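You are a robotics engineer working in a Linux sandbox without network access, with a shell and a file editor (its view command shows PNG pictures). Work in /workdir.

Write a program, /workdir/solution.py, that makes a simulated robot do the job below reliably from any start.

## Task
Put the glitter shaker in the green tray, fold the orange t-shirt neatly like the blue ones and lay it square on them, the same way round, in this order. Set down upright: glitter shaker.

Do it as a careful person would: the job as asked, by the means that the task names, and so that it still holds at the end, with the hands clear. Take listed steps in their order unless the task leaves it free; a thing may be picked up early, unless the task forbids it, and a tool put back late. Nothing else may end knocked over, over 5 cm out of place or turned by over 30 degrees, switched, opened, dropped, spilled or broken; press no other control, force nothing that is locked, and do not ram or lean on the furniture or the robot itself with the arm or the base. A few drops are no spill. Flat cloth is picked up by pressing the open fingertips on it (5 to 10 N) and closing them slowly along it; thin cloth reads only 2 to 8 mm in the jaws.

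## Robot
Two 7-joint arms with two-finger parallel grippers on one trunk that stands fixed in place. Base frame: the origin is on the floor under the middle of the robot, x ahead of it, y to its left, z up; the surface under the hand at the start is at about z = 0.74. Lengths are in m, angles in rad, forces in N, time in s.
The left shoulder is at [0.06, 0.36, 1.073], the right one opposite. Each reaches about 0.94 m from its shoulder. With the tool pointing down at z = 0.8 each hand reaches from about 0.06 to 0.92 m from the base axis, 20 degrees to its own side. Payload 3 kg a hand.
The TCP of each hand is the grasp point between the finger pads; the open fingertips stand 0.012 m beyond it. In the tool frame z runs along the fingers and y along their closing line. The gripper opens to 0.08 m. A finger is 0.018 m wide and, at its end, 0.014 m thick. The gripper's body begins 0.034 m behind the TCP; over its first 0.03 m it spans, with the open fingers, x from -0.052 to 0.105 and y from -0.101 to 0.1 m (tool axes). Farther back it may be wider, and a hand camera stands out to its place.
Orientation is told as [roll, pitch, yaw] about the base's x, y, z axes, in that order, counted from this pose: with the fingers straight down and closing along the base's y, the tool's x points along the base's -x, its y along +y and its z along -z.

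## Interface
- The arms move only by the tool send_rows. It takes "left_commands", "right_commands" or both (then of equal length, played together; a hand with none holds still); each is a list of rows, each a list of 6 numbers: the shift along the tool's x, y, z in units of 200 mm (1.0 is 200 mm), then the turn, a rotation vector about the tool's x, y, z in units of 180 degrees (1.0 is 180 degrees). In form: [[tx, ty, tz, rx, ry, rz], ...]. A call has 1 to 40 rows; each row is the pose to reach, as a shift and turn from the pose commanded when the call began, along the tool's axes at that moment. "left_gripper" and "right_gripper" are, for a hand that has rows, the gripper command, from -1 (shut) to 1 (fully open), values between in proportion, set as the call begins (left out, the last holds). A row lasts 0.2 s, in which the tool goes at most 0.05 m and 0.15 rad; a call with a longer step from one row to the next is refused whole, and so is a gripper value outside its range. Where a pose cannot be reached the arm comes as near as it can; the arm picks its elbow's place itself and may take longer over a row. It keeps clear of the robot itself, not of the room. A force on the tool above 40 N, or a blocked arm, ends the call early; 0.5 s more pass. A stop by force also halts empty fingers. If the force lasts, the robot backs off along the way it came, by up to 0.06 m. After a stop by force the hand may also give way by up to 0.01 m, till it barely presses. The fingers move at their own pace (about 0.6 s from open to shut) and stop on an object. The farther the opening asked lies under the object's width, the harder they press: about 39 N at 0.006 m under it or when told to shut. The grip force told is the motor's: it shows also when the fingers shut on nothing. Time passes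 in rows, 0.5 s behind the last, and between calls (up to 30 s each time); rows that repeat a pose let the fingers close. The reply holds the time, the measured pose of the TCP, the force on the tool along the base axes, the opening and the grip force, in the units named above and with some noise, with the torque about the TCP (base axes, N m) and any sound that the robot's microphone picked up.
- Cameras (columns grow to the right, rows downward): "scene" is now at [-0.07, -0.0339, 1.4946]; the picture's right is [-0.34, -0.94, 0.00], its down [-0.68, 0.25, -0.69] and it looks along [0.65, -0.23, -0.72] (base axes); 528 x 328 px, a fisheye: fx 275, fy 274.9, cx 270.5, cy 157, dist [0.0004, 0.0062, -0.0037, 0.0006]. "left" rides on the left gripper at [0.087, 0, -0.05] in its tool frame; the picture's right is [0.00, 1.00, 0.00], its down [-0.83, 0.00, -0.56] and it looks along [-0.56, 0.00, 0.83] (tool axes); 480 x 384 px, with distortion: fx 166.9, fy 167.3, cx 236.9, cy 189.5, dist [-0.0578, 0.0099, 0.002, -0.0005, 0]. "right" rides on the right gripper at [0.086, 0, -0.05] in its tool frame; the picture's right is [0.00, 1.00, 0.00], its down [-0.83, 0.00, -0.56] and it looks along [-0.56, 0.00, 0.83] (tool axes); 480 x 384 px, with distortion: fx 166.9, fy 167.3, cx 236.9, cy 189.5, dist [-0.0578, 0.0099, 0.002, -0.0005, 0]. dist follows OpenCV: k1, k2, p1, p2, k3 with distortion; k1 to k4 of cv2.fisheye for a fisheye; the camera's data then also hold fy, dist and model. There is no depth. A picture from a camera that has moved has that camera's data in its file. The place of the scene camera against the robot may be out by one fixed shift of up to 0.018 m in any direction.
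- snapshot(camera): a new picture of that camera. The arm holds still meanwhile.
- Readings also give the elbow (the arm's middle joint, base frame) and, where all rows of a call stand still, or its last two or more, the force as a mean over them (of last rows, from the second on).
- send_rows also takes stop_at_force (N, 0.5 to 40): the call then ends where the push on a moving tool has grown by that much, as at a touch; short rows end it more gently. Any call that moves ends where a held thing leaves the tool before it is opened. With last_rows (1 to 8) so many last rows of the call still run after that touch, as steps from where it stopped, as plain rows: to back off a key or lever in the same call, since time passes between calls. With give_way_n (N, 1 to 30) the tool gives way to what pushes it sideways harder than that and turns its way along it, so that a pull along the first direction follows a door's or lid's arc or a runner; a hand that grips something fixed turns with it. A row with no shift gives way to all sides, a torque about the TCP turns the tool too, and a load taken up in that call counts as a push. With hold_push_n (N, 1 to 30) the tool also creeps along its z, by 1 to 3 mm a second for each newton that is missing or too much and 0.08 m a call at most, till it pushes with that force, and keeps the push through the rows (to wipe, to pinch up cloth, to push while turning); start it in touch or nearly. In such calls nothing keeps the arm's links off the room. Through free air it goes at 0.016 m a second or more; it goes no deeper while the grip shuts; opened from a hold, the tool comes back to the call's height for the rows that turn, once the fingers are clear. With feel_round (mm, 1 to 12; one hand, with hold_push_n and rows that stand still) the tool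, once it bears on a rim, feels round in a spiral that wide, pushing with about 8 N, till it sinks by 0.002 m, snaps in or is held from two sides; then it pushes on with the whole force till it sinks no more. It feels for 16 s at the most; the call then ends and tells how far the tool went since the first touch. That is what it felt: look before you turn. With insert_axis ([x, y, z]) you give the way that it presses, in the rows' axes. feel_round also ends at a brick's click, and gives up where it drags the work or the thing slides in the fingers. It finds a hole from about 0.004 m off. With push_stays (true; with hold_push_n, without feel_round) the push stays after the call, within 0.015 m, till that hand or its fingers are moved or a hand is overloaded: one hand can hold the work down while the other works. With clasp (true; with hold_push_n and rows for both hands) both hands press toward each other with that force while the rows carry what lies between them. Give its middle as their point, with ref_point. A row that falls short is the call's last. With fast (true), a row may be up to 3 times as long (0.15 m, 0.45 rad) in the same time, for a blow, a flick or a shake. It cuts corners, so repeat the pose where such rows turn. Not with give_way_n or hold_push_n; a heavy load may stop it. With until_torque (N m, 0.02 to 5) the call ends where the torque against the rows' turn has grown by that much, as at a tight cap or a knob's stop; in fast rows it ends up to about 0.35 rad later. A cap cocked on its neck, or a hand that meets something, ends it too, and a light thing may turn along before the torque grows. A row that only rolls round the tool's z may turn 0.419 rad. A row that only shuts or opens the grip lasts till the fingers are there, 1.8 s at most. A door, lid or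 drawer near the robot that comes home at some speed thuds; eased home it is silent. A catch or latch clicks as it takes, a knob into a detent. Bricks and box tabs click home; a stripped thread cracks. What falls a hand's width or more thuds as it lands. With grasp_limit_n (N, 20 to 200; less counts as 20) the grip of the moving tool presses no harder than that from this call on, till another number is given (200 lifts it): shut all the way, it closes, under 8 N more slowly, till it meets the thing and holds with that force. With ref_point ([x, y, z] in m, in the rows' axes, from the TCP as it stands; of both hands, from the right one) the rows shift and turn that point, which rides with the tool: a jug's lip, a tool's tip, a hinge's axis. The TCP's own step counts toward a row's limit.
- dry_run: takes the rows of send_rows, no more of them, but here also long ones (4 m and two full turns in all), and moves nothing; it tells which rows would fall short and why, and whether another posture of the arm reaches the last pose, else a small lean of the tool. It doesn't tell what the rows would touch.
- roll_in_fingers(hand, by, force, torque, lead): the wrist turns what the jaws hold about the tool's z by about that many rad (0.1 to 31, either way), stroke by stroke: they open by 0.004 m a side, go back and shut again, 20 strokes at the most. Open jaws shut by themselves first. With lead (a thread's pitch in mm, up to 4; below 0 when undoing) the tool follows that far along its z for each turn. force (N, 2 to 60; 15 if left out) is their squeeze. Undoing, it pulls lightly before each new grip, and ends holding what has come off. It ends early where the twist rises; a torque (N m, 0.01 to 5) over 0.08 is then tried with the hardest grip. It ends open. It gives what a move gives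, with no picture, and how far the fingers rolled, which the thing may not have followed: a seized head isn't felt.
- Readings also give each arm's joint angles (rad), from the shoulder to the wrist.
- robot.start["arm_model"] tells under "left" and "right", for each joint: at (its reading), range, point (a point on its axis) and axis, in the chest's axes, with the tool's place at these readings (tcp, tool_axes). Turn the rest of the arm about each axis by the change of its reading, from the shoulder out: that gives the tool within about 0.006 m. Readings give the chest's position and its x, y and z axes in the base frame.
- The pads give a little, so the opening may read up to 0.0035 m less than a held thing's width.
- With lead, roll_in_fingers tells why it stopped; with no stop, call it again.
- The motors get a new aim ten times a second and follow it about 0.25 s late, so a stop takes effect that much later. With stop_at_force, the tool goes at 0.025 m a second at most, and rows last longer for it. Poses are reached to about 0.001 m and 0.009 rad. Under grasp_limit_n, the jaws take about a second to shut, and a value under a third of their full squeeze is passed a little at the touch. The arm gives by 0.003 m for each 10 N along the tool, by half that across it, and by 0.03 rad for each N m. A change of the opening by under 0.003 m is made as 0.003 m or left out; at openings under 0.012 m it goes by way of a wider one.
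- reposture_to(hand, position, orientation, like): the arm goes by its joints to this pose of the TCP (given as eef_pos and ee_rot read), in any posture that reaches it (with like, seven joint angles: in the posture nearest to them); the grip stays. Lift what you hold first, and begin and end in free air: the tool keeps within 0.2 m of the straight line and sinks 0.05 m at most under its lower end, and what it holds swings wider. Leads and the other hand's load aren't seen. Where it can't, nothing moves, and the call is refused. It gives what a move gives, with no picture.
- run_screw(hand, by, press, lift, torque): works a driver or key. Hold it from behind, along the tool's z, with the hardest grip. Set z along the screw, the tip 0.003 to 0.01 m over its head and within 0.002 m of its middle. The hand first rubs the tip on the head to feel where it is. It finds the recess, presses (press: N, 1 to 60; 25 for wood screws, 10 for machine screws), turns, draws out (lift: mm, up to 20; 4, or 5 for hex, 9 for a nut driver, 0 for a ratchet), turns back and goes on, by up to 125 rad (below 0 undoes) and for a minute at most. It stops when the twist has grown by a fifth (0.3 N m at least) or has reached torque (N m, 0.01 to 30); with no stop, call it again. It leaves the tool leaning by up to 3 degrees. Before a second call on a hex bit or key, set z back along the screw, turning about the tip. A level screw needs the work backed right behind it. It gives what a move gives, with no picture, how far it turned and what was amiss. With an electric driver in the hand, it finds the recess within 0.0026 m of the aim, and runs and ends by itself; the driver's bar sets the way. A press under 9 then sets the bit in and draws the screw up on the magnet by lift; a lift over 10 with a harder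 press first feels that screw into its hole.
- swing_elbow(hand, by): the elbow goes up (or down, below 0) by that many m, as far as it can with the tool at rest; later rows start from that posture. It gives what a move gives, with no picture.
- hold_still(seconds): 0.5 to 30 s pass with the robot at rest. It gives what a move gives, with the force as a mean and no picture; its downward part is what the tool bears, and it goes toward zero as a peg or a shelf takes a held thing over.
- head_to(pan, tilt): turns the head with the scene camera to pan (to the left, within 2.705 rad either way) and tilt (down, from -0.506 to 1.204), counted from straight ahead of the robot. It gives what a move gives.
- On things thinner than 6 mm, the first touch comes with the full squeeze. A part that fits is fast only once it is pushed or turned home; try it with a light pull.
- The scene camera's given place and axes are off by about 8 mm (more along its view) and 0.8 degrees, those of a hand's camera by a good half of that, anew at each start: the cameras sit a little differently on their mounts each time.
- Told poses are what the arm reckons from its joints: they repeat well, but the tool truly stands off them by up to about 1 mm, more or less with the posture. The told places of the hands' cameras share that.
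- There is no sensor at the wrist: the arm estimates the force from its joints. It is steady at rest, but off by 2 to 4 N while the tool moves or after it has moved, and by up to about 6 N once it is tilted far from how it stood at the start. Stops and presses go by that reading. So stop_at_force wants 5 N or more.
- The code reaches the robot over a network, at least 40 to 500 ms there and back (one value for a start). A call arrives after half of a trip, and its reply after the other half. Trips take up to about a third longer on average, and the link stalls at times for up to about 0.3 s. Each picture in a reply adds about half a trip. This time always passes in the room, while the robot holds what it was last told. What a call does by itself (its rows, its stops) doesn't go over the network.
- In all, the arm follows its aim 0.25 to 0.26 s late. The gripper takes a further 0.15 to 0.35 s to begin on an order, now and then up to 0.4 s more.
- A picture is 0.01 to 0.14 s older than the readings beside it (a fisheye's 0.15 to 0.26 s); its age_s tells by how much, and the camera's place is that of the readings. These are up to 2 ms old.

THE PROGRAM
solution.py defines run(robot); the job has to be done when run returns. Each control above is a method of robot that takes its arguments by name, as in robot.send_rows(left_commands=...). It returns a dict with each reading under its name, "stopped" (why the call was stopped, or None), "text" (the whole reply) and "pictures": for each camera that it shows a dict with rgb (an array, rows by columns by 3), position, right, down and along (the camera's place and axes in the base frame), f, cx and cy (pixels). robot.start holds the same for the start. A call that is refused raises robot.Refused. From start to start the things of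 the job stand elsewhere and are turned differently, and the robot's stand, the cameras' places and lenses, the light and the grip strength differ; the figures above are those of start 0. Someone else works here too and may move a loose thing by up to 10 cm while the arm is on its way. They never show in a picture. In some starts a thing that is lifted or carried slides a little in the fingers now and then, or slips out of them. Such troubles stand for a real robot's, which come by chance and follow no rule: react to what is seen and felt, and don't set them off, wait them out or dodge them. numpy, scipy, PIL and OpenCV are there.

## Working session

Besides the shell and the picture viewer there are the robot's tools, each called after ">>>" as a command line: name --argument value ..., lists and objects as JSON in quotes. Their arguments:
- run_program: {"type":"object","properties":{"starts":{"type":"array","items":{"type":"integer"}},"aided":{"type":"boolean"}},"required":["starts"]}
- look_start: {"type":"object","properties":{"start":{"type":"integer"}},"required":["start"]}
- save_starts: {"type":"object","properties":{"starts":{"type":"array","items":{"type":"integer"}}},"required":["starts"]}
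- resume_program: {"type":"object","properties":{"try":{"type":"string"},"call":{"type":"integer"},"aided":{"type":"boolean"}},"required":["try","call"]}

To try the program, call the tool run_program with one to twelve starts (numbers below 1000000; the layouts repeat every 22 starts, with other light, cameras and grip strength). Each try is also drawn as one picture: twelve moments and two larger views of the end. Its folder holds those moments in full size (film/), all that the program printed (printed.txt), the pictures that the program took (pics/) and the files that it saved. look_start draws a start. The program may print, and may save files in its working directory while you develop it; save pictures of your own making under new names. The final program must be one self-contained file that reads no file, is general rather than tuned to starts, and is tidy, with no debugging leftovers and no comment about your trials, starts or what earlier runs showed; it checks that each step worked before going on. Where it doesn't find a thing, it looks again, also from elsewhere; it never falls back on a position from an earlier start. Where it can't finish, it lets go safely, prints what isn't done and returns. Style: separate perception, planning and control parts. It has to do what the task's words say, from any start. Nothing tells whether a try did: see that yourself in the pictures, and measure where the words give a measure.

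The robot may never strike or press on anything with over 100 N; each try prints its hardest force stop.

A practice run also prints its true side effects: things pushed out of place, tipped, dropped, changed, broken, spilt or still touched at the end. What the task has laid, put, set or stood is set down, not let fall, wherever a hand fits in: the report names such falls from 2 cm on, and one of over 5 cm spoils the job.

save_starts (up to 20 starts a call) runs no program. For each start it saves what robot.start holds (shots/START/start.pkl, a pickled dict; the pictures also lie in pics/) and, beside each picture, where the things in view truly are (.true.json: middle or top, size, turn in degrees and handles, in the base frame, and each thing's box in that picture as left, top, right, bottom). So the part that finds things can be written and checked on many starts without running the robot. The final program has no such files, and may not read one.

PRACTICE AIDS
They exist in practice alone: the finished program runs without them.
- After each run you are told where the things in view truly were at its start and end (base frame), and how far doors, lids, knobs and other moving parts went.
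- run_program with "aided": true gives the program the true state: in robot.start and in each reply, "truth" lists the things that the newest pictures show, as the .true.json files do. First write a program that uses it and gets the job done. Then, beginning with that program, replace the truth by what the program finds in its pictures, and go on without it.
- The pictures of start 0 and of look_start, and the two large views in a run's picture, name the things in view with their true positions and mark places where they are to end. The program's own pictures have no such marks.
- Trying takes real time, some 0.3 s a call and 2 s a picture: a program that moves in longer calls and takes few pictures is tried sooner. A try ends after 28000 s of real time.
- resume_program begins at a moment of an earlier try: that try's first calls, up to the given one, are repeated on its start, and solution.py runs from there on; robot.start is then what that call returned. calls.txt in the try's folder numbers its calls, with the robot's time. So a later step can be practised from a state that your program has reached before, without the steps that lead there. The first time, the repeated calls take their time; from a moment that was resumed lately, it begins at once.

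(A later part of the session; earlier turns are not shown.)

```bash
cd /workdir; cat src/a_geom.py src/b_see.py
```

```text
"""Put the glitter shaker in the green tray, then fold the orange t-shirt onto the blue ones.

The shirt is shaken out by its sleeves and laid face down across the table, and both sides are
folded in. The strip is turned face up, lifted at its waist, and so folded in half as it is laid
on the pile. The pile is slid within reach of both hands for that and slid back afterwards.
"""
from contextlib import suppress

import cv2
import numpy as np
from scipy.optimize import least_squares
from scipy.spatial.transform import Rotation

HANDS = ("left", "right")
QUARTER = np.pi / 2
CORNERS = np.array([[0.5, 0.5], [-0.5, 0.5], [-0.5, -0.5], [0.5, -0.5]])
TABLE = 0.74
SHAKER_HEIGHT, SHAKER_RADIUS = 0.052, 0.019
TRAY_FLOOR, TRAY_RIM, TRAY_WIDE = TABLE + 0.004, TABLE + 0.025, 0.11
PILE_TOP, PILE_LONG, PILE_WIDE, COLLAR_OUT = TABLE + 0.041, 0.232, 0.21, 0.012
SHIRT_LONG, NECK_OUT, WAIST_OUT, SLEEVE_OUT = 0.467, 0.055, 0.167, 0.26
STRIP_WIDE = 0.205
NEAT = 0.025


class Trouble(Exception):
    """A step did not work."""


# ---------------------------------------------------------------- geometry

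def at(point, z):
    return np.array([point[0], point[1], z], float)


def way(angle):
    return np.stack([np.cos(angle), np.sin(angle)], -1)


def bearing(vector):
    return float(np.arctan2(vector[1], vector[0]))


def length(vector):
    return np.linalg.norm(vector, axis=-1)


def wrap(angle):
    return (angle + np.pi) % (2 * np.pi) - np.pi


class Frame:
    """A place and a heading on the table, or an array of such: u runs along the heading, v to its left."""

    def __init__(self, origin, angle):
        self.origin, self.angle = np.array(origin, float)[..., :2], angle
        self.axes = np.array([way(angle), way(angle + QUARTER)])

    def point(self, u, v=0.0):
        return self.origin + np.expand_dims(u, -1) * self.axes[0] + np.expand_dims(v, -1) * self.axes[1]

    def world(self, points):
        return self.origin + np.asarray(points, float) @ self.axes

    def local(self, points):
        return (np.asarray(points, float) - self.origin) @ self.axes.T

    def moved(self, u=0.0, v=0.0, turn=0.0):
        return Frame(self.point(u, v), self.angle + turn)


def resample(polygon, spacing=0.002):
    closed = np.vstack([polygon, polygon[:1]])
    run = np.r_[0, np.cumsum(np.linalg.norm(np.diff(closed, axis=0), axis=1))]
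    marks = np.arange(0, run[-1], spacing)
    return np.stack([np.interp(marks, run, closed[:, k]) for k in (0, 1)], 1)


def box(frame, long, wide):
    return resample(frame.world(CORNERS * [long, wide]), 0.01)


def area(polygon):
    return cv2.contourArea(polygon.astype(np.float32))


def middle(polygon):
    m = cv2.moments((polygon * 1000).astype(np.float32))
    return np.array([m["m10"], m["m01"]]) / m["m00"] / 1000


def main_axis(polygon, near):
    """The direction in which a shape is longest, the way round that lies closer to near."""
    m = cv2.moments((polygon * 1000).astype(np.float32))
    angle = 0.5 * np.arctan2(2 * m["mu11"], m["mu20"] - m["mu02"])
    return near + wrap(2 * (angle - near)) / 2


def gap(point, polygon):
    """Distance from a point to a shape, below zero inside it."""
    return -cv2.pointPolygonTest(polygon.astype(np.float32), (float(point[0]), float(point[1])), True)


def tip(polygon, angle, depth=0.003):
    """The point of a shape that lies farthest in a direction."""
    if not len(polygon):
        raise Trouble("a corner is not where it should be")
    out = polygon @ way(angle)
    return polygon[out > out.max() - depth].mean(0)


def fit_line(x, y, tolerance):
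    """Slope and offset of the line that most of the points follow."""
    if len(x) < 10:
        raise Trouble("an edge is not where it should be")
    return least_squares(lambda p: p[0] * x + p[1] - y, [0.0, np.median(y)], loss="cauchy", f_scale=tolerance).x


# Tool axes with the fingers straight down and closing along the base's y.
DOWN = np.diag([-1.0, 1.0, -1.0])


def attitude(yaw, lean=(0.0, 0.0)):
    """Fingers down, turned by yaw, then leant so that their tips point along the level vector lean."""
    turn = Rotation.from_rotvec([lean[1], -lean[0], 0.0]) * Rotation.from_rotvec([0.0, 0.0, yaw])
    return turn.as_matrix() @ DOWN


def tool_axes(reading, hand):
    return Rotation.from_euler("xyz", reading[hand + "_ee_rot"]).as_matrix() @ DOWN


# ---------------------------------------------------------------- perception

# The middle between the open finger pads, in the axes of a hand camera that sits true on its mount.
PADS_MIDDLE = np.array([0.0, 0.0422, 0.0937])
PADS_APART = 0.092


class View:
    """One picture of a hand camera, with shapes read off it as outlines on a level plane."""

    def __init__(self, picture, shift=(0.0, 0.0, 0.0)):
        self.rgb = picture["rgb"]
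        self.axes = np.array([picture[k] for k in ("right", "down", "along")], float)
        self.shift = np.array(shift, float)
        self.eye = np.array(picture["position"], float) + self.shift @ self.axes
        self.lens = np.array([[picture["f"], 0, picture["cx"]], [0, picture["fy"], picture["cy"]], [0, 0, 1.0]])
        self.dist = np.array(picture["dist"], float)
        rows, columns = self.rgb.shape[:2]
        self.pixels = np.stack(np.meshgrid(np.arange(columns), np.arange(rows)), -1).astype(float)
        self.pad_row = int(self.image_of([PADS_MIDDLE - self.shift])[0, 1]) - 25
        self.colour = self.balanced()

    def image_of(self, seen):
        points = np.asarray(seen, float).reshape(-1, 1, 3)
        return cv2.projectPoints(points, np.zeros(3), np.zeros(3), self.lens, self.dist)[0].reshape(-1, 2)

    def project(self, points):
        return self.image_of((np.asarray(points, float) - self.eye) @ self.axes.T)

    def sights(self, pixels):
        flat = cv2.undistortPoints(np.asarray(pixels, float).reshape(-1, 1, 2), self.lens, self.dist).reshape(-1, 2)
        return np.c_[flat, np.ones(len(flat))]

    def on_plane(self, pixels, z):
        rays = self.sights(pixels) @ self.axes
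        return self.eye[:2] + rays[:, :2] * ((z - self.eye[2]) / np.minimum(rays[:, 2], -1e-3))[:, None]

    def balanced(self):
        """The picture in units of the table top's colour, which is the brightest wide grey in it."""
        image = cv2.GaussianBlur(self.rgb.astype(np.float32), (0, 0), 0.7)
        sample = image[:self.pad_row:3, ::3].reshape(-1, 3)
        grey = sample[np.ptp(sample, axis=1) < 0.3 * sample.max(1)]
        if len(grey) < 50:
            return image / image.mean()
        light = grey.sum(1)
        return image / np.median(grey[light >= np.percentile(light, 70)], axis=0)

    def score(self, name):
        """Above zero where a pixel has the named colour."""
        r, g, b = np.moveaxis(self.colour, -1, 0)
        total = r + g + b + 0.1
        if name == "orange":
            return np.minimum((r - b) / total - 0.16, (r - g) / total - 0.10)
        if name == "blue":
            return np.minimum((b - r) / total - 0.11, (b - g) / total - 0.04)
        return np.minimum((g - r) / total - 0.17, (g - b) / total - 0.10)

    def shapes(self, name, z, least):
        """Outlines of the patches of a colour, largest first, each with whether it is seen whole."""
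        score = cv2.resize(self.score(name)[:self.pad_row], None, fx=2, fy=2, interpolation=cv2.INTER_LINEAR)
        mask = cv2.morphologyEx((score > 0).astype(np.uint8), cv2.MORPH_OPEN, np.ones((5, 5), np.uint8))
        found = []
        for contour in cv2.findContours(mask, cv2.RETR_EXTERNAL, cv2.CHAIN_APPROX_NONE)[0]:
            contour = contour.reshape(-1, 2)
            outline = self.on_plane(contour / 2.0 - 0.25, z)
            if len(contour) > 12 and np.abs(outline).max() < 2.5 and area(outline) > least:
                whole = contour.min() > 1 and (contour.max(0) < np.array(mask.shape[::-1]) - 2).all()
                found.append((resample(outline), bool(whole)))
        return sorted(found, key=lambda shape: -area(shape[0]))

    def sample(self, points):
        pixels = self.project(points.reshape(-1, 3)).reshape(*points.shape[:-1], 2).astype(np.float32)
        values = cv2.remap(self.colour, pixels[..., 0], pixels[..., 1], cv2.INTER_LINEAR)
        seen = (pixels > 0).all(-1) & (pixels[..., 0] < self.rgb.shape[1] - 1) & (pixels[..., 1] < self.pad_row)
        return values, seen


def camera_shift(picture):
    """How far a hand camera sits off its told place, from where it shows the open finger pads."""
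    view = View(picture)
    light = cv2.GaussianBlur(view.rgb.max(2).astype(np.float32), (0, 0), 0.8)
    across = np.array([PADS_APART / 2, 0.0, 0.0])
    pads = []
    for u, v in view.image_of([PADS_MIDDLE - across, PADS_MIDDLE + across]).round().astype(int):
        patch = light[v - 40:v + 41, u - 36:u + 37]
        black = np.percentile(patch, 5)
        mask = (patch < black + max(10.0, 0.28 * (np.median(patch) - black))).astype(np.uint8)
        mask = cv2.morphologyEx(mask, cv2.MORPH_CLOSE, np.ones((3, 3), np.uint8))
        mask = cv2.morphologyEx(mask, cv2.MORPH_OPEN, cv2.getStructuringElement(cv2.MORPH_ELLIPSE, (7, 7)))
        count, _, stats, centres = cv2.connectedComponentsWithStats(mask)
        if count < 2:
            return None
        k = 1 + np.argmax(stats[1:, cv2.CC_STAT_AREA])
        if not 600 < stats[k, cv2.CC_STAT_AREA] < 1450 or stats[k, cv2.CC_STAT_HEIGHT] > 50:
            return None
        pads.append(centres[k] + [u - 36, v - 40])
    first, second = view.sights(pads)
    return PADS_MIDDLE - (first + second) / 2 * PADS_APART / (second[0] - first[0])


def table_edge(views):
    """The table's near edge as x = slope * y + offset: where the dark floor ends."""
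    found = []
    xs = np.arange(0.40, 0.72, 0.002)
    for view in views:
        ys = view.eye[1] + np.arange(-0.25, 0.25, 0.01)
        grid = np.stack([*np.meshgrid(xs, ys), np.full((len(ys), len(xs)), TABLE)], -1)
        values, seen = view.sample(grid)
        light = values.min(-1)
        for y, row, known in zip(ys, light, seen):
            rise = np.where(known[8:] & known[:-8], np.log((row[8:] + 0.05) / (row[:-8] + 0.05)), 0.0)
            strong = np.flatnonzero(rise > 0.45)
            if len(strong):
                span = slice(strong[0], strong[0] + 14)
                found.append((y, xs[span][np.argmax(np.diff(row[span]))] + 0.001))
    if len(found) < 20:
        return None
    y, x = np.array(found).T
    return fit_line(y, x, 0.002)


def find_tray(view):
    for outline, whole in view.shapes("green", TRAY_RIM - 0.005, 0.006):
        centre, size, angle = cv2.minAreaRect(outline.astype(np.float32))
        if whole and 0.09 < min(size) and max(size) < 0.15:
            return Frame(centre, np.radians(angle))
    return None


def goldness(colours):
    """From 0 to 1: how golden colours are; neither orange nor green counts."""
    r, g, b = np.moveaxis(colours, -1, 0)
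    return np.clip(np.minimum(r - b, g - b - 0.7 * (r - g)) / (r + g + b + 0.1) / 0.12, 0.0, 1.0)


def shaker_likeness(view, feet, floor):
    """For each place, how much the picture is like a shaker standing there: gold side, plain lid, no gold around."""
    def ring(radius, angles, heights):
        return [(radius * np.cos(angle), radius * np.sin(angle), z) for angle in angles for z in heights]

    front, body = np.linspace(-1.2, 1.2, 7), np.linspace(0.003, 0.034, 5)
    parts = [ring(SHAKER_RADIUS, front, body), ring(SHAKER_RADIUS + 0.005, (-QUARTER, QUARTER), body),
             ring(SHAKER_RADIUS + 0.005, front, [0.0]), ring(SHAKER_RADIUS, front, [0.045]),
             ring(0.6 * SHAKER_RADIUS, np.arange(6), [SHAKER_HEIGHT])]
    facing = view.eye[:2] - feet
    facing = np.c_[facing / np.linalg.norm(facing, axis=1, keepdims=True), np.zeros(len(feet))]
    axes = np.stack([facing, np.cross([0.0, 0.0, 1.0], facing), np.broadcast_to([0.0, 0.0, 1.0], facing.shape)], 1)
    values, seen = view.sample(np.c_[feet, np.full(len(feet), floor)][:, None] + np.vstack(parts) @ axes)
    cuts = np.cumsum([len(part) for part in parts])
    side, beside, before, rim, _ = (part.mean(1) for part in np.split(goldness(values), cuts[:-1], axis=1))
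    lid = values[:, cuts[-2]:]
    tint = (np.ptp(lid, axis=-1) / (lid.sum(-1) + 0.1)).mean(1)
    likeness = side - (beside + before + rim) / 2 - 4 * np.maximum(tint - 0.05, 0.0)
    return np.where(seen[:, :cuts[0]].all(1), likeness, -1.0)


def find_shaker(view, edge, floor=TABLE):
    """The foot of the standing shaker."""
    pixels = np.argwhere(goldness(view.colour[:view.pad_row]) > 0.25)[:, ::-1]
    if len(pixels) < 4:
        return None
    spokes = view.on_plane(pixels, floor + 0.018) - view.eye[:2]
    feet = view.eye[:2] + spokes * (1 + SHAKER_RADIUS / np.linalg.norm(spokes, axis=1, keepdims=True))
    feet = np.unique((feet / 0.005).round(), axis=0) * 0.005
    feet = feet[(edge + 0.01 < feet[:, 0]) & (feet[:, 0] < edge + 0.5) & (-0.75 < feet[:, 1]) & (feet[:, 1] < 0.58)]
    shirts = [outline for name in ("blue", "orange") for outline, _ in view.shapes(name, TABLE + 0.02, 0.003)]
    feet = np.array([foot for foot in feet
                     if length(foot - view.eye[:2]) < 0.5 and all(gap(foot, shirt) > -0.01 for shirt in shirts)])
    if not len(feet):
        return None
    steps = np.arange(-0.012, 0.0121, 0.001)
    feet = feet[np.argmax(shaker_likeness(view, feet, floor))] + np.stack(np.meshgrid(steps, steps), -1).reshape(-1, 2)
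    likeness = shaker_likeness(view, feet, floor)
    return feet[likeness > 0.85 * likeness.max()].mean(0) if likeness.max() > 0.16 else None


def find_pile(view, near=0.0):
    """The top shirt of the pile, headed toward its collar, which points roughly along near."""
    for outline, whole in view.shapes("blue", PILE_TOP - 0.006, 0.03):
        if whole:
            frame, long, _ = square_up(outline, near)
            return Frame(frame.point((PILE_LONG - long) / 2), frame.angle)
    return None


def square_up(outline, near):
    """The frame, length and width of the rectangle that the sides of a folded shirt follow."""
    angle = np.radians(cv2.minAreaRect(outline.astype(np.float32))[2])
    frame = Frame(middle(outline), near + wrap(4 * (angle - near)) / 4)
    for _ in range(3):
        points = frame.local(outline)
        half = np.abs(points).max(0)
        offsets, turns = np.zeros((2, 2)), []
        for k in (0, 1):
            for j, side in enumerate((-1, 1)):
                edge = points[(side * points[:, k] > 0.5 * half[k]) & (np.abs(points[:, 1 - k]) < 0.7 * half[1 - k])]
                slope, offsets[k, j] = fit_line(edge[:, 1 - k], edge[:, k], 0.003)
                if (k, side) != (0, 1):
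                    turns.append(slope if k else -slope)
        frame = Frame(frame.world(offsets.mean(1)), frame.angle + np.mean(turns))
    return (frame, *np.ptp(offsets, axis=1))


def find_shirt(view, z=TABLE + 0.006):
    shapes = view.shapes("orange", z, 0.012)
    return shapes[0] if shapes else (None, False)


def long_side(points, side, first, last):
    """Slope and offset of one straight side of a shape that is given in a frame running along it."""
    edge = points[(side * points[:, 1] > 0.03) & (first < points[:, 0]) & (points[:, 0] < last)]
    return fit_line(edge[:, 0], edge[:, 1], 0.003)


def short_end(points):
    """Where a shape that is given in a frame running along it begins."""
    end = points[(np.abs(points[:, 1]) < 0.065) & (points[:, 0] < 0.15)]
    if len(end) < 10:
        raise Trouble("the collar is not where it should be")
    return np.median(end[:, 0])


def fit_half_folded(outline, frame):
    """The middle line of the shirt with its near side folded in, from the hem: by its far side and its collar."""
    for _ in range(2):
        points = frame.local(outline)
        side = long_side(points, -1, 0.1, 0.24) @ [0.17, 1.0]
        waist = np.array([0.17, side + WAIST_OUT])
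        neck = tip(points[points[:, 1] < waist[1]], -0.3) + [0.0, NECK_OUT]
        frame = Frame(frame.world(neck), frame.angle + bearing(neck - waist)).moved(-SHIRT_LONG)
    return frame


def fit_strip(outline, frame):
    """The frame and width of the shirt with both sides folded in: from the collar toward the hem."""
    for _ in range(3):
        points = frame.local(outline)
        left, right = (long_side(points, side, 0.05, 0.25) for side in (1, -1))
        slope, offset = (left + right) / 2
        frame = frame.moved(short_end(points), offset, np.arctan(slope))
    return frame, (left - right) @ [0.08, 1.0]


def fit_waist(outline, frame):
    """The frame moved sideways onto the middle of the strip that runs through it, and the strip's width there."""
    for _ in range(2):
        points = frame.local(outline)
        left, right = (long_side(points, side, -0.04, 0.09) for side in (1, -1))
        slope, offset = (left + right) / 2
        frame = frame.moved(0.0, offset, np.clip(np.arctan(slope) / 2, -0.04, 0.04))
    return frame, left[1] - right[1]


def find_bundle(view):
    """The outline of the folded shirt on top of the pile."""
    outline, whole = find_shirt(view, PILE_TOP + 0.011)
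    return outline if whole else None


def misfit(bundle, pile):
    """How far the worst edge of the folded shirt lies off that of the pile."""
    points = pile.local(bundle)
    half = np.array([PILE_LONG, PILE_WIDE]) / 2
    return np.abs(np.r_[points.max(0) - half - [COLLAR_OUT, 0.0], points.min(0) + half]).max()
```

```bash
cd /workdir; cat src/c_plan.py
```

```text
# ---------------------------------------------------------------- planning

SHOULDER = {"left": np.array([0.06, 0.36, 1.073]), "right": np.array([0.06, -0.36, 1.073])}
WRIST_REACH, WRIST_BACK, WRIST_OFFSET = 0.705, 0.207, 0.088
UPRIGHT_REACH, FULL_REACH = 0.79, 0.925
OPEN = 0.08
SHAKER_GRIP = 0.026
CLEAR = TABLE + 0.13

# Places on the flat shirt: u from the hem toward the neck, v toward the side that is folded first.
SLEEVE_SPAN = 0.47
SIDE_HOLD = {"left": np.array([0.355, 0.256]), "right": np.array([0.012, 0.158])}
SIDE_YAW, HANG_YAW = {"left": 0.6, "right": QUARTER}, 1.6
STEEP_SLANT, LAY_SLANT = 0.85, 0.22
CREASE = {"left": STRIP_WIDE / 2, "right": 0.09}
NEAR_LOSS, FAR_LOSS = {"left": 0.045, "right": 0.03}, {"left": 0.045, "right": 0.04}

# Places on the strip: u from the collar toward the hem.
STRIP_HEADING, TURN_PRESS = -0.70, 0.26
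SHOULDER_PINCH, WAIST_PINCH = 0.022, 0.185
SHOULDER_PAIR, WAIST_PAIR = (0.16, 0.2), (0.095, 0.33)

# Places on the pile: u from its middle toward its collar.
LAY_FROM = 0.11

# To bend the pile's path, the push has to act PILE_DRAG * bend off its middle; the open fingers give some of that.
PILE_DRAG, SHARPEST_BEND, FINGER_LEVER = 0.01, 6.3, 0.045


class Pose:
    """A place of the TCP with a yaw and a lean; without a lean, the least that reaches is taken."""

    def __init__(self, place, yaw, lean=None):
        self.place, self.yaw = np.array(place, float), float(yaw)
        self.lean = None if lean is None else np.array(lean, float)

    def shifted(self, level=(0.0, 0.0), up=0.0):
        return Pose(self.place + at(level, up), self.yaw, self.lean)

    def at_least(self, z):
        return self.shifted(up=max(z - self.place[2], 0.0))


def reach(hand, point):
    return length(point - SHOULDER[hand][:2])


def within_reach(hand, place):
    """The place, drawn back along x as far as the stretched arm needs."""
    _, y, z = place - SHOULDER[hand]
    return np.array([min(place[0], SHOULDER[hand][0] + np.sqrt(FULL_REACH**2 - y**2 - z**2)), *place[1:]])


def lean_for(hand, place, toward=None, given=(0.0, 0.0)):
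    """The least lean, on top of a given one and toward a bearing or else away from the shoulder, to get to a place."""
    toward = way(bearing(place - SHOULDER[hand]) if toward is None else toward)
    leans = given + np.outer(np.arange(0.0, 1.2, 0.005), toward)
    angles = np.linalg.norm(leans, axis=1)
    axes = np.c_[leans * np.sinc(angles / np.pi)[:, None], -np.cos(angles)]
    wrists = place - WRIST_BACK * axes - SHOULDER[hand]
    along = (wrists * axes).sum(1)
    stretch = np.hypot(along, np.linalg.norm(wrists - along[:, None] * axes, axis=1) - WRIST_OFFSET)
    return leans[np.argmax(stretch <= max(WRIST_REACH, stretch.min()))]


def touching(hand, point, yaw, opening, lean=None, floor=TABLE):
    """The pose in which both open fingertips press on cloth; a lean keeps them level with each other."""
    if lean is None:
        place = at(point, floor + 0.014)
        outward = yaw if np.cos(yaw - bearing(place - SHOULDER[hand])) > 0 else yaw + np.pi
        lean = lean_for(hand, place, outward)
    up = attitude(yaw, lean)[2]
    below = 0.009 * abs(up[0]) + (opening / 2 + 0.014) * abs(up[1]) - 0.012 * up[2]
    return Pose(at(point, floor + 0.001 + below), yaw, lean)


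def lean_over(point, yaw, shaker):
    """The lean that lifts the camera side of a hand on the table above the shaker, if that stands under it."""
    out, beside = Frame(point, yaw + np.pi).local(shaker)
    if not 0.0 < out < 0.14 or abs(beside) > 0.135:
        return None
    return -way(yaw) * min(np.arctan2(0.018, out - SHAKER_RADIUS), 0.45)


def look_pose(point, height, yaw=0.0, ahead=0.0):
    """The pose that has a hand's camera over a point, or short of it by ahead."""
    return Pose(at(point + (0.087 - ahead) * way(yaw), height), yaw)


def clearance(points, obstacles):
    return min([gap(point, shape) for point in points for shape in obstacles] + [1.0])


def shaker_grasp(hand, foot, obstacles, tilt):
    """The grasp from above whose open fingers keep farthest from the other things."""
    outward = bearing(at(foot, 0.0) - SHOULDER[hand])
    inward = -1.0 if hand == "left" else 1.0
    tilt = max(tilt, length(lean_for(hand, at(foot, TABLE + SHAKER_GRIP))))
    yaws = outward + np.arange(-0.5, 0.51, 0.25) if tilt else inward * np.arange(-0.5, 2.1, 0.25)

    def merit(yaw):
        fingers = [foot + side * 0.047 * way(yaw + QUARTER) for side in (-1, 1)]
        return min(clearance(fingers, obstacles), 0.03) - 0.003 * abs(yaw)

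    yaw = max(yaws, key=merit)
    return Pose(at(foot, TABLE + SHAKER_GRIP), yaw, tilt * way(yaw))


def handover_spot(edge, obstacles, start):
    """A free place on the table that both hands reach upright."""
    spots = [np.array([x, y]) for x in np.arange(edge + 0.04, 0.8, 0.01) for y in np.arange(-0.3, 0.3, 0.01)]
    spots = [spot for spot in spots if max(reach(hand, spot) for hand in HANDS) < UPRIGHT_REACH]
    return max(spots, key=lambda spot: min(clearance([spot], obstacles), spot[0] - edge, 0.07)
               - 0.02 * length(spot - start))


def sleeve_pinch(hand, outline, angle):
    """The pinch on the sleeve that ends the heap on this hand's side; angle runs from right to left."""
    if hand == "right":
        point = Frame(tip(outline, angle + np.pi, 0.008), angle).point(0.019, 0.002)
        return touching(hand, point, angle, 0.052, lean_for(hand, at(point, TABLE + 0.014), angle + np.pi))
    return touching(hand, Frame(tip(outline, angle), angle).point(-0.005, 0.005), angle - np.pi, 0.04)


def room_lacking(pinch, tray):
    """How far the heap has to be drawn away from the tray for the left hand's fingers to fit in."""
    rim = box(tray, TRAY_WIDE, TRAY_WIDE)
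    for away in np.arange(0.0, 0.08, 0.005):
        place = Frame(pinch.place, pinch.yaw).moved(away)
        if clearance([place.point(0.0, v) for v in (-0.034, 0.0, 0.034)], [rim]) > 0.018:
            break
    return away


def abreast(x, y, z, apart, **more):
    """Both hands side by side, cameras outward."""
    return dict(left=Pose([x, y + apart / 2, z], -QUARTER), right=Pose([x, y - apart / 2, z], QUARTER), **more)


def shake_out(y, edge):
    """From the heap up until the shirt hangs by its sleeves, then onto the table over its edge, hem last."""
    return [abreast(0.68, y, TABLE + 0.43, SLEEVE_SPAN),
            abreast(edge - 0.04, y, TABLE + 0.43, SLEEVE_SPAN, step=0.035, hold=2),
            abreast(edge - 0.04, y, TABLE + 0.35, SLEEVE_SPAN, step=0.03),
            abreast(edge + 0.08, y, TABLE + 0.33, SLEEVE_SPAN),
            abreast(0.86, y, TABLE + 0.15 + (edge - 0.56), SLEEVE_SPAN)]


def hem_pinch(outline):
    """The pinch on the left corner of a hem that lies toward the robot."""
    corner = tip(outline, 0.75 * np.pi)
    hem = outline[(outline[:, 1] < corner[1] - 0.03) & (outline[:, 1] > corner[1] - 0.2)
                  & (outline[:, 0] < corner[0] + 0.05)]
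    angle = -np.arctan(fit_line(hem[:, 1], hem[:, 0], 0.003)[0]) if len(hem) > 20 else 0.0
    return touching("right", Frame(corner, angle).point(0.013, -0.013), angle, 0.04)


def folding_place(edge, tray):
    """Where the flat shirt is to lie: collar toward the tray, the far sleeve within the left hand's reach."""
    neck = min(box(tray, TRAY_WIDE, TRAY_WIDE)[:, 1].min() - 0.025, 0.26)
    sleeve_y = neck - SHIRT_LONG + 0.34
    sleeve_x = SHOULDER["left"][0] + np.sqrt(0.855**2 - (SHOULDER["left"][1] - sleeve_y)**2) + 0.035
    return Frame([min(edge + 0.02 + STRIP_WIDE / 2, sleeve_x - SLEEVE_OUT), neck - SHIRT_LONG], QUARTER)


def side_hands(left, right, twist):
    """Hands on one sleeve and hem corner; a twist of the sleeve, from 0 to 1, keeps the hanging collar open."""
    yaw = SIDE_YAW["left"] + twist * (HANG_YAW - SIDE_YAW["left"])
    return dict(left=Pose(within_reach("left", left), yaw), right=Pose(within_reach("right", right), SIDE_YAW["right"]))


def side_held(shirt, slant, landed, twist, slack=0.0, **more):
    """The shirt lying flat up to a slanted line and hanging from there."""
    rise = np.array([-np.sin(slant), np.cos(slant)])
    places = []
    for held in SIDE_HOLD.values():
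        height = (held - [SHIRT_LONG / 2, landed]) @ rise
        places.append(at(shirt.world(held - rise * height), TABLE + 0.005 + height + slack))
    return dict(side_hands(*places, twist), **more)


def fold_over(shirt, held, yaws, loss):
    """Arcs that take held places of the shirt over its creases; loss is the cloth that bend and pinch use up."""
    stages = []
    for angle in (0.7, 1.3, 1.9, 2.4, 2.9):
        stage = {}
        for hand, (u, v) in held.items():
            radius = v - np.sign(v) * (CREASE[hand] + loss[hand] / 2)
            height = max(0.005 + 0.7 * abs(radius) * np.sin(angle), 0.028)
            stage[hand] = Pose(at(shirt.point(u, v - radius + radius * np.cos(angle)), TABLE + height), yaws[hand])
        stages.append(stage)
    return stages


def side_hang(y, slant, z, **more):
    """The shirt hanging by one sleeve and hem corner, with its hem end raised by slant."""
    span = SIDE_HOLD["left"] - SIDE_HOLD["right"]
    apart, lower = length(span) * way(bearing(span) - slant)
    return dict(side_hands([0.72, y, TABLE + z], [0.72, y - apart, TABLE + z - lower], 1.0), **more)


def lay_sideways(shirt):
    """Up into a hang that lets the collar fall open, then down across the table and over a crease."""
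    y = shirt.point(SIDE_HOLD["left"][0] + 0.04)[1]
    rise = [dict(left=Pose([0.82, y, TABLE + 0.24], -1.3), right=Pose([0.57, y - 0.17, TABLE + 0.21], 0.5)),
            dict(left=Pose([0.76, y, TABLE + 0.41], -0.6), right=Pose([0.62, y - 0.29, TABLE + 0.38], 1.1)),
            side_hang(y, STEEP_SLANT, 0.50, hold=4),
            side_hang(y, (STEEP_SLANT + LAY_SLANT) / 2, 0.53, step=0.012), side_hang(y, LAY_SLANT, 0.545, step=0.012)]
    flat = {hand: Pose(at(shirt.world(held), TABLE + 0.03), SIDE_YAW[hand]) for hand, held in SIDE_HOLD.items()}
    lay = [side_held(shirt, LAY_SLANT, -0.27, 1.0, 0.03, step=0.02, hold=2),
           side_held(shirt, LAY_SLANT, -0.23, 1.0, 0.015), side_held(shirt, LAY_SLANT, -0.07, 1.0),
           side_held(shirt, 0.13, 0.03, 0.5), side_held(shirt, 0.0, 0.105, 0.0), dict(flat, step=0.03)]
    taut = dict(SIDE_HOLD, left=SIDE_HOLD["left"] + [0.012, 0.0])
    return rise, lay, fold_over(shirt, taut, SIDE_YAW, NEAR_LOSS)


def far_side_holds(shirt, outline):
    """Where the far sleeve and the far side by the hem are pinched, on the shirt and as poses."""
    points = shirt.local(outline)
    sleeve = tip(points, -QUARTER) + [-0.012, 0.035]
    while reach("left", shirt.world(sleeve)) > 0.845 and sleeve[1] < -0.18:
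        sleeve += [0.001, 0.003]
    corner = tip(points[points[:, 0] < 0.15], -QUARTER - 0.5)
    held = {"left": sleeve, "right": corner + [0.025, 0.012]}
    yaws = {"left": bearing(at(shirt.world(held["left"]), 0.0) - SHOULDER["left"]), "right": shirt.angle}
    return held, {hand: touching(hand, shirt.world(held[hand]), yaws[hand], 0.036) for hand in HANDS}


def pair(frame, u, z, apart, splay):
    """Both hands side by side across a frame, cameras outward and wrists apart."""
    poses = {}
    for hand, side in zip(HANDS, (1, -1)):
        place = at(frame.point(u, side * apart / 2), z)
        lean = lean_for(hand, place, given=-side * splay * frame.axes[1])
        poses[hand] = Pose(place, frame.angle - side * QUARTER, lean)
    return poses


def turning_presses(strip, shaker):
    """Fingertips on the collar end and on the middle of the strip, to slide it round."""
    neck = strip.point(0.045)
    return {"left": touching("left", neck, strip.angle, 0.05, lean_over(neck, strip.angle, shaker)),
            "right": touching("right", strip.point(TURN_PRESS), strip.angle + QUARTER, 0.06)}


def strip_stop(strip, edge, shaker):
    """Where the strip is slid to: hem away from the pile, and room for both hands at its shoulders."""
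    stop = Frame([edge + 0.078, strip.origin[1]], STRIP_HEADING)
    for _ in range(40):
        along, out = stop.local(shaker)
        if reach("right", stop.point(TURN_PRESS)) < 0.845 and (along < -0.108 or out > 0.21):
            break
        stop = Frame(stop.origin - [0.0, 0.005], stop.angle)
    return stop


def between(start, goal, share):
    return Frame(start.origin + share * (goal.origin - start.origin), start.angle + share * (goal.angle - start.angle))


def turning_place(tray, shaker):
    """Where the strip is laid face up, hem over the table's edge: the frame of the hands as they let go."""
    y = min(0.09, box(tray, TRAY_WIDE, TRAY_WIDE)[:, 1].min() - STRIP_WIDE / 2 - 0.025)
    if shaker[0] < 0.72:
        y = min(y, shaker[1] - 0.22)
    across = y - SHOULDER_PAIR[0] / 2 - SHOULDER["right"][1]
    return Frame([SHOULDER["right"][0] + np.sqrt(0.855**2 - across**2), y], 0.0)


def turn_over(strip, place, edge):
    """From the shoulder pinch up into a hang, down before the table's edge, and out along the table."""
    def hands(frame, u, z, **more):
        return dict(pair(frame, u, TABLE + z, *SHOULDER_PAIR), **more)

    on_table = place.origin[0] - edge
    rise = [hands(strip, SHOULDER_PINCH + u, z) for u, z in ((0.0, 0.08), (0.06, 0.24), (0.13, 0.40))]
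    rise += [hands(Frame(strip.point(0.10), strip.angle / 2), 0.0, 0.49),
             hands(place, -on_table - 0.04, 0.49, step=0.03, hold=3)]
    way_out = ((-on_table - 0.04, on_table + 0.01), (0.03 - on_table, on_table - 0.015), (-0.03, 0.055), (0.0, 0.04))
    return rise, [hands(place, u, z) for u, z in way_out]


def pushed(pile, travel, turn):
    """Where the pile gets to when it is pushed sideways along an arc, to its left if travel is above zero."""
    chord = Frame(pile.origin, pile.angle + turn / 2)
    return Frame(chord.point(0.0, travel * np.sinc(turn / (2 * np.pi))), pile.angle + turn)


def pushing_point(pile, travel, offset, off=0.0):
    return pile.point(offset, -np.sign(travel) * (PILE_WIDE / 2 + 0.012 + off))


def push_offset(pile, travel, turn):
    """Where along its side the pile is pushed, and by how much the fingers then lack the lever for the turn.

    The place is kept near enough for both fingertips to stay low.
    """
    wanted = PILE_DRAG * turn / travel
    stations = [pushed(pile, share * travel, share * turn) for share in (0.0, 0.33, 0.67, 1.0)]
    farthest = np.max([reach("right", pushing_point(station, travel, 0.0)) for station in stations], 0)
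    room = UPRIGHT_REACH + np.where(travel > 0, 0.02, -0.015) - farthest
    offset = np.clip(np.minimum(wanted, room), -0.05, 0.035)
    return offset, np.maximum(abs(wanted - offset) - FINGER_LEVER, 0.0) + np.maximum(offset - room, 0.0)


def push_choices(pile, travels, bends):
    """Travels and turns of a fan of pushes, with the effort of each."""
    travel, bend = (grid.ravel() for grid in np.meshgrid(travels, np.linspace(-SHARPEST_BEND, SHARPEST_BEND, bends)))
    turn = travel * bend
    return travel, turn, 0.03 + 0.05 * abs(travel) + 0.02 * abs(turn) + 3 * push_offset(pile, travel, turn)[1]


def best_push(pile, side, cost):
    """The travel and turn with which the cheapest plan begins, of those of one or two pushes toward one side."""
    def finish(start, spacing, bends):
        travel, turn, effort = push_choices(start, side * np.arange(0.015, 0.42, spacing), bends)
        return travel, turn, effort + cost(pushed(start, travel, turn))

    travel, turn, effort = push_choices(pile, side * np.arange(0.03, 0.3, 0.03), 13)
    halfway = pushed(pile, travel[:, None], turn[:, None])
    plans = np.c_[finish(pile, 0.005, 85), (travel, turn, effort + finish(halfway, 0.012, 25)[2].min(1))]
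    return plans[:2, np.argmin(plans[2])]


def laying_reach(pile):
    return reach("left", pile.point(LAY_FROM, WAIST_PAIR[0] / 2))


def fetching_push(pile, waist, edge):
    """The push that brings the pile under both hands: on the table, clear of the strip and of the hand there."""
    camera = waist.point(0.0, -WAIST_PAIR[0] / 2 - 0.105)

    def cost(stop):
        corners = np.array([stop.point(u, v) for u, v in CORNERS * [PILE_LONG, PILE_WIDE]])
        along, across = abs(((camera - stop.origin) * stop.axes).sum(-1))
        faults = [laying_reach(stop) - 0.84,
                  2 * (corners[..., 1].max(0) - waist.origin[1] + STRIP_WIDE / 2 + 0.03),
                  2 * (0.03 - np.maximum(along - PILE_LONG / 2, across - PILE_WIDE / 2)),
                  edge - 0.045 - corners[..., 0].min(0),
                  (stop.angle - 0.65) / 4]
        return np.maximum(faults, 0.0).sum(0)
    return best_push(pile, 1, cost)


def returning_push(pile, home):
    return best_push(pile, -1, lambda stop: 2 * length(stop.origin - home.origin) + 0.12 * abs(stop.angle - home.angle))


def push_path(pile, travel, turn):
    """Poses of the open right hand at the pile's side: above, down beside it, along the push, and off again.

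    On the way back the hand leans away from the pile, to stay clear of the shirt on top.
    The fingertips keep low, where they do not ride up the rounded side.
    """
    offset = push_offset(pile, travel, turn)[0]
    tilt, low = (0.0, 0.002) if travel > 0 else (0.45, 0.001)

    def hand(share, off=0.0, up=0.0):
        now = pushed(pile, share * travel, share * turn)
        point = pushing_point(now, travel, offset, off)
        lean = lean_for("right", at(point, TABLE + 0.02), given=-tilt * now.axes[1])
        return {"right": touching("right", point, now.angle + QUARTER, OPEN, lean, TABLE + low + up)}
    return ([hand(0.0, 0.03, 0.12), hand(0.0, 0.03, 0.06)], hand(0.0, 0.03),
            [hand(share) for share in np.linspace(0, 1, 9)])


def lay_folded(waist, pile):
    """From the pinch at the waist up until both halves hang, then onto the pile: far end first, fold last."""
    def hands(frame, u, z, **more):
        return dict(pair(frame, u, z, *WAIST_PAIR), **more)

    rise = [hands(waist, 0.0, TABLE + 0.10), hands(waist, 0.04, TABLE + 0.24),
            hands(waist, 0.04, PILE_TOP + 0.27, hold=2), hands(pile, LAY_FROM, PILE_TOP + 0.27, hold=3)]
    way_in = ((LAY_FROM, 0.235), (0.08, 0.21), (0.0, 0.13), (-0.07, 0.05), (-0.098, 0.023))
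    return rise, [hands(pile, u, PILE_TOP + z) for u, z in way_in]


def smoothing_pats(pile):
    """Fingertips down on the fold, where it was pinched and at its corners, and up again."""
    return [dict(pair(pile, u, PILE_TOP + z, apart, WAIST_PAIR[1]), step=step)
            for u, apart in ((-0.078, 0.1), (-0.085, 0.16))
            for z, step in ((0.06, 0.03), (0.035, 0.02), (0.021, 0.007), (0.021, 0.007), (0.06, 0.02))]


def lay_anywhere(held, edge):
    """For hands that hold cloth and cannot go on: over the middle of the table, and down."""
    places = np.array([pose.place for pose in held.values()])
    lowest = places[:, 2].min()
    if lowest < PILE_TOP + 0.07:
        return [held]
    level = [edge + 0.17, 0.0] - places[:, :2].mean(0)
    return [{hand: Pose(pose.place + at(level, up), pose.yaw) for hand, pose in held.items()}
            for up in (0.0, PILE_TOP + 0.05 - lowest)]
```

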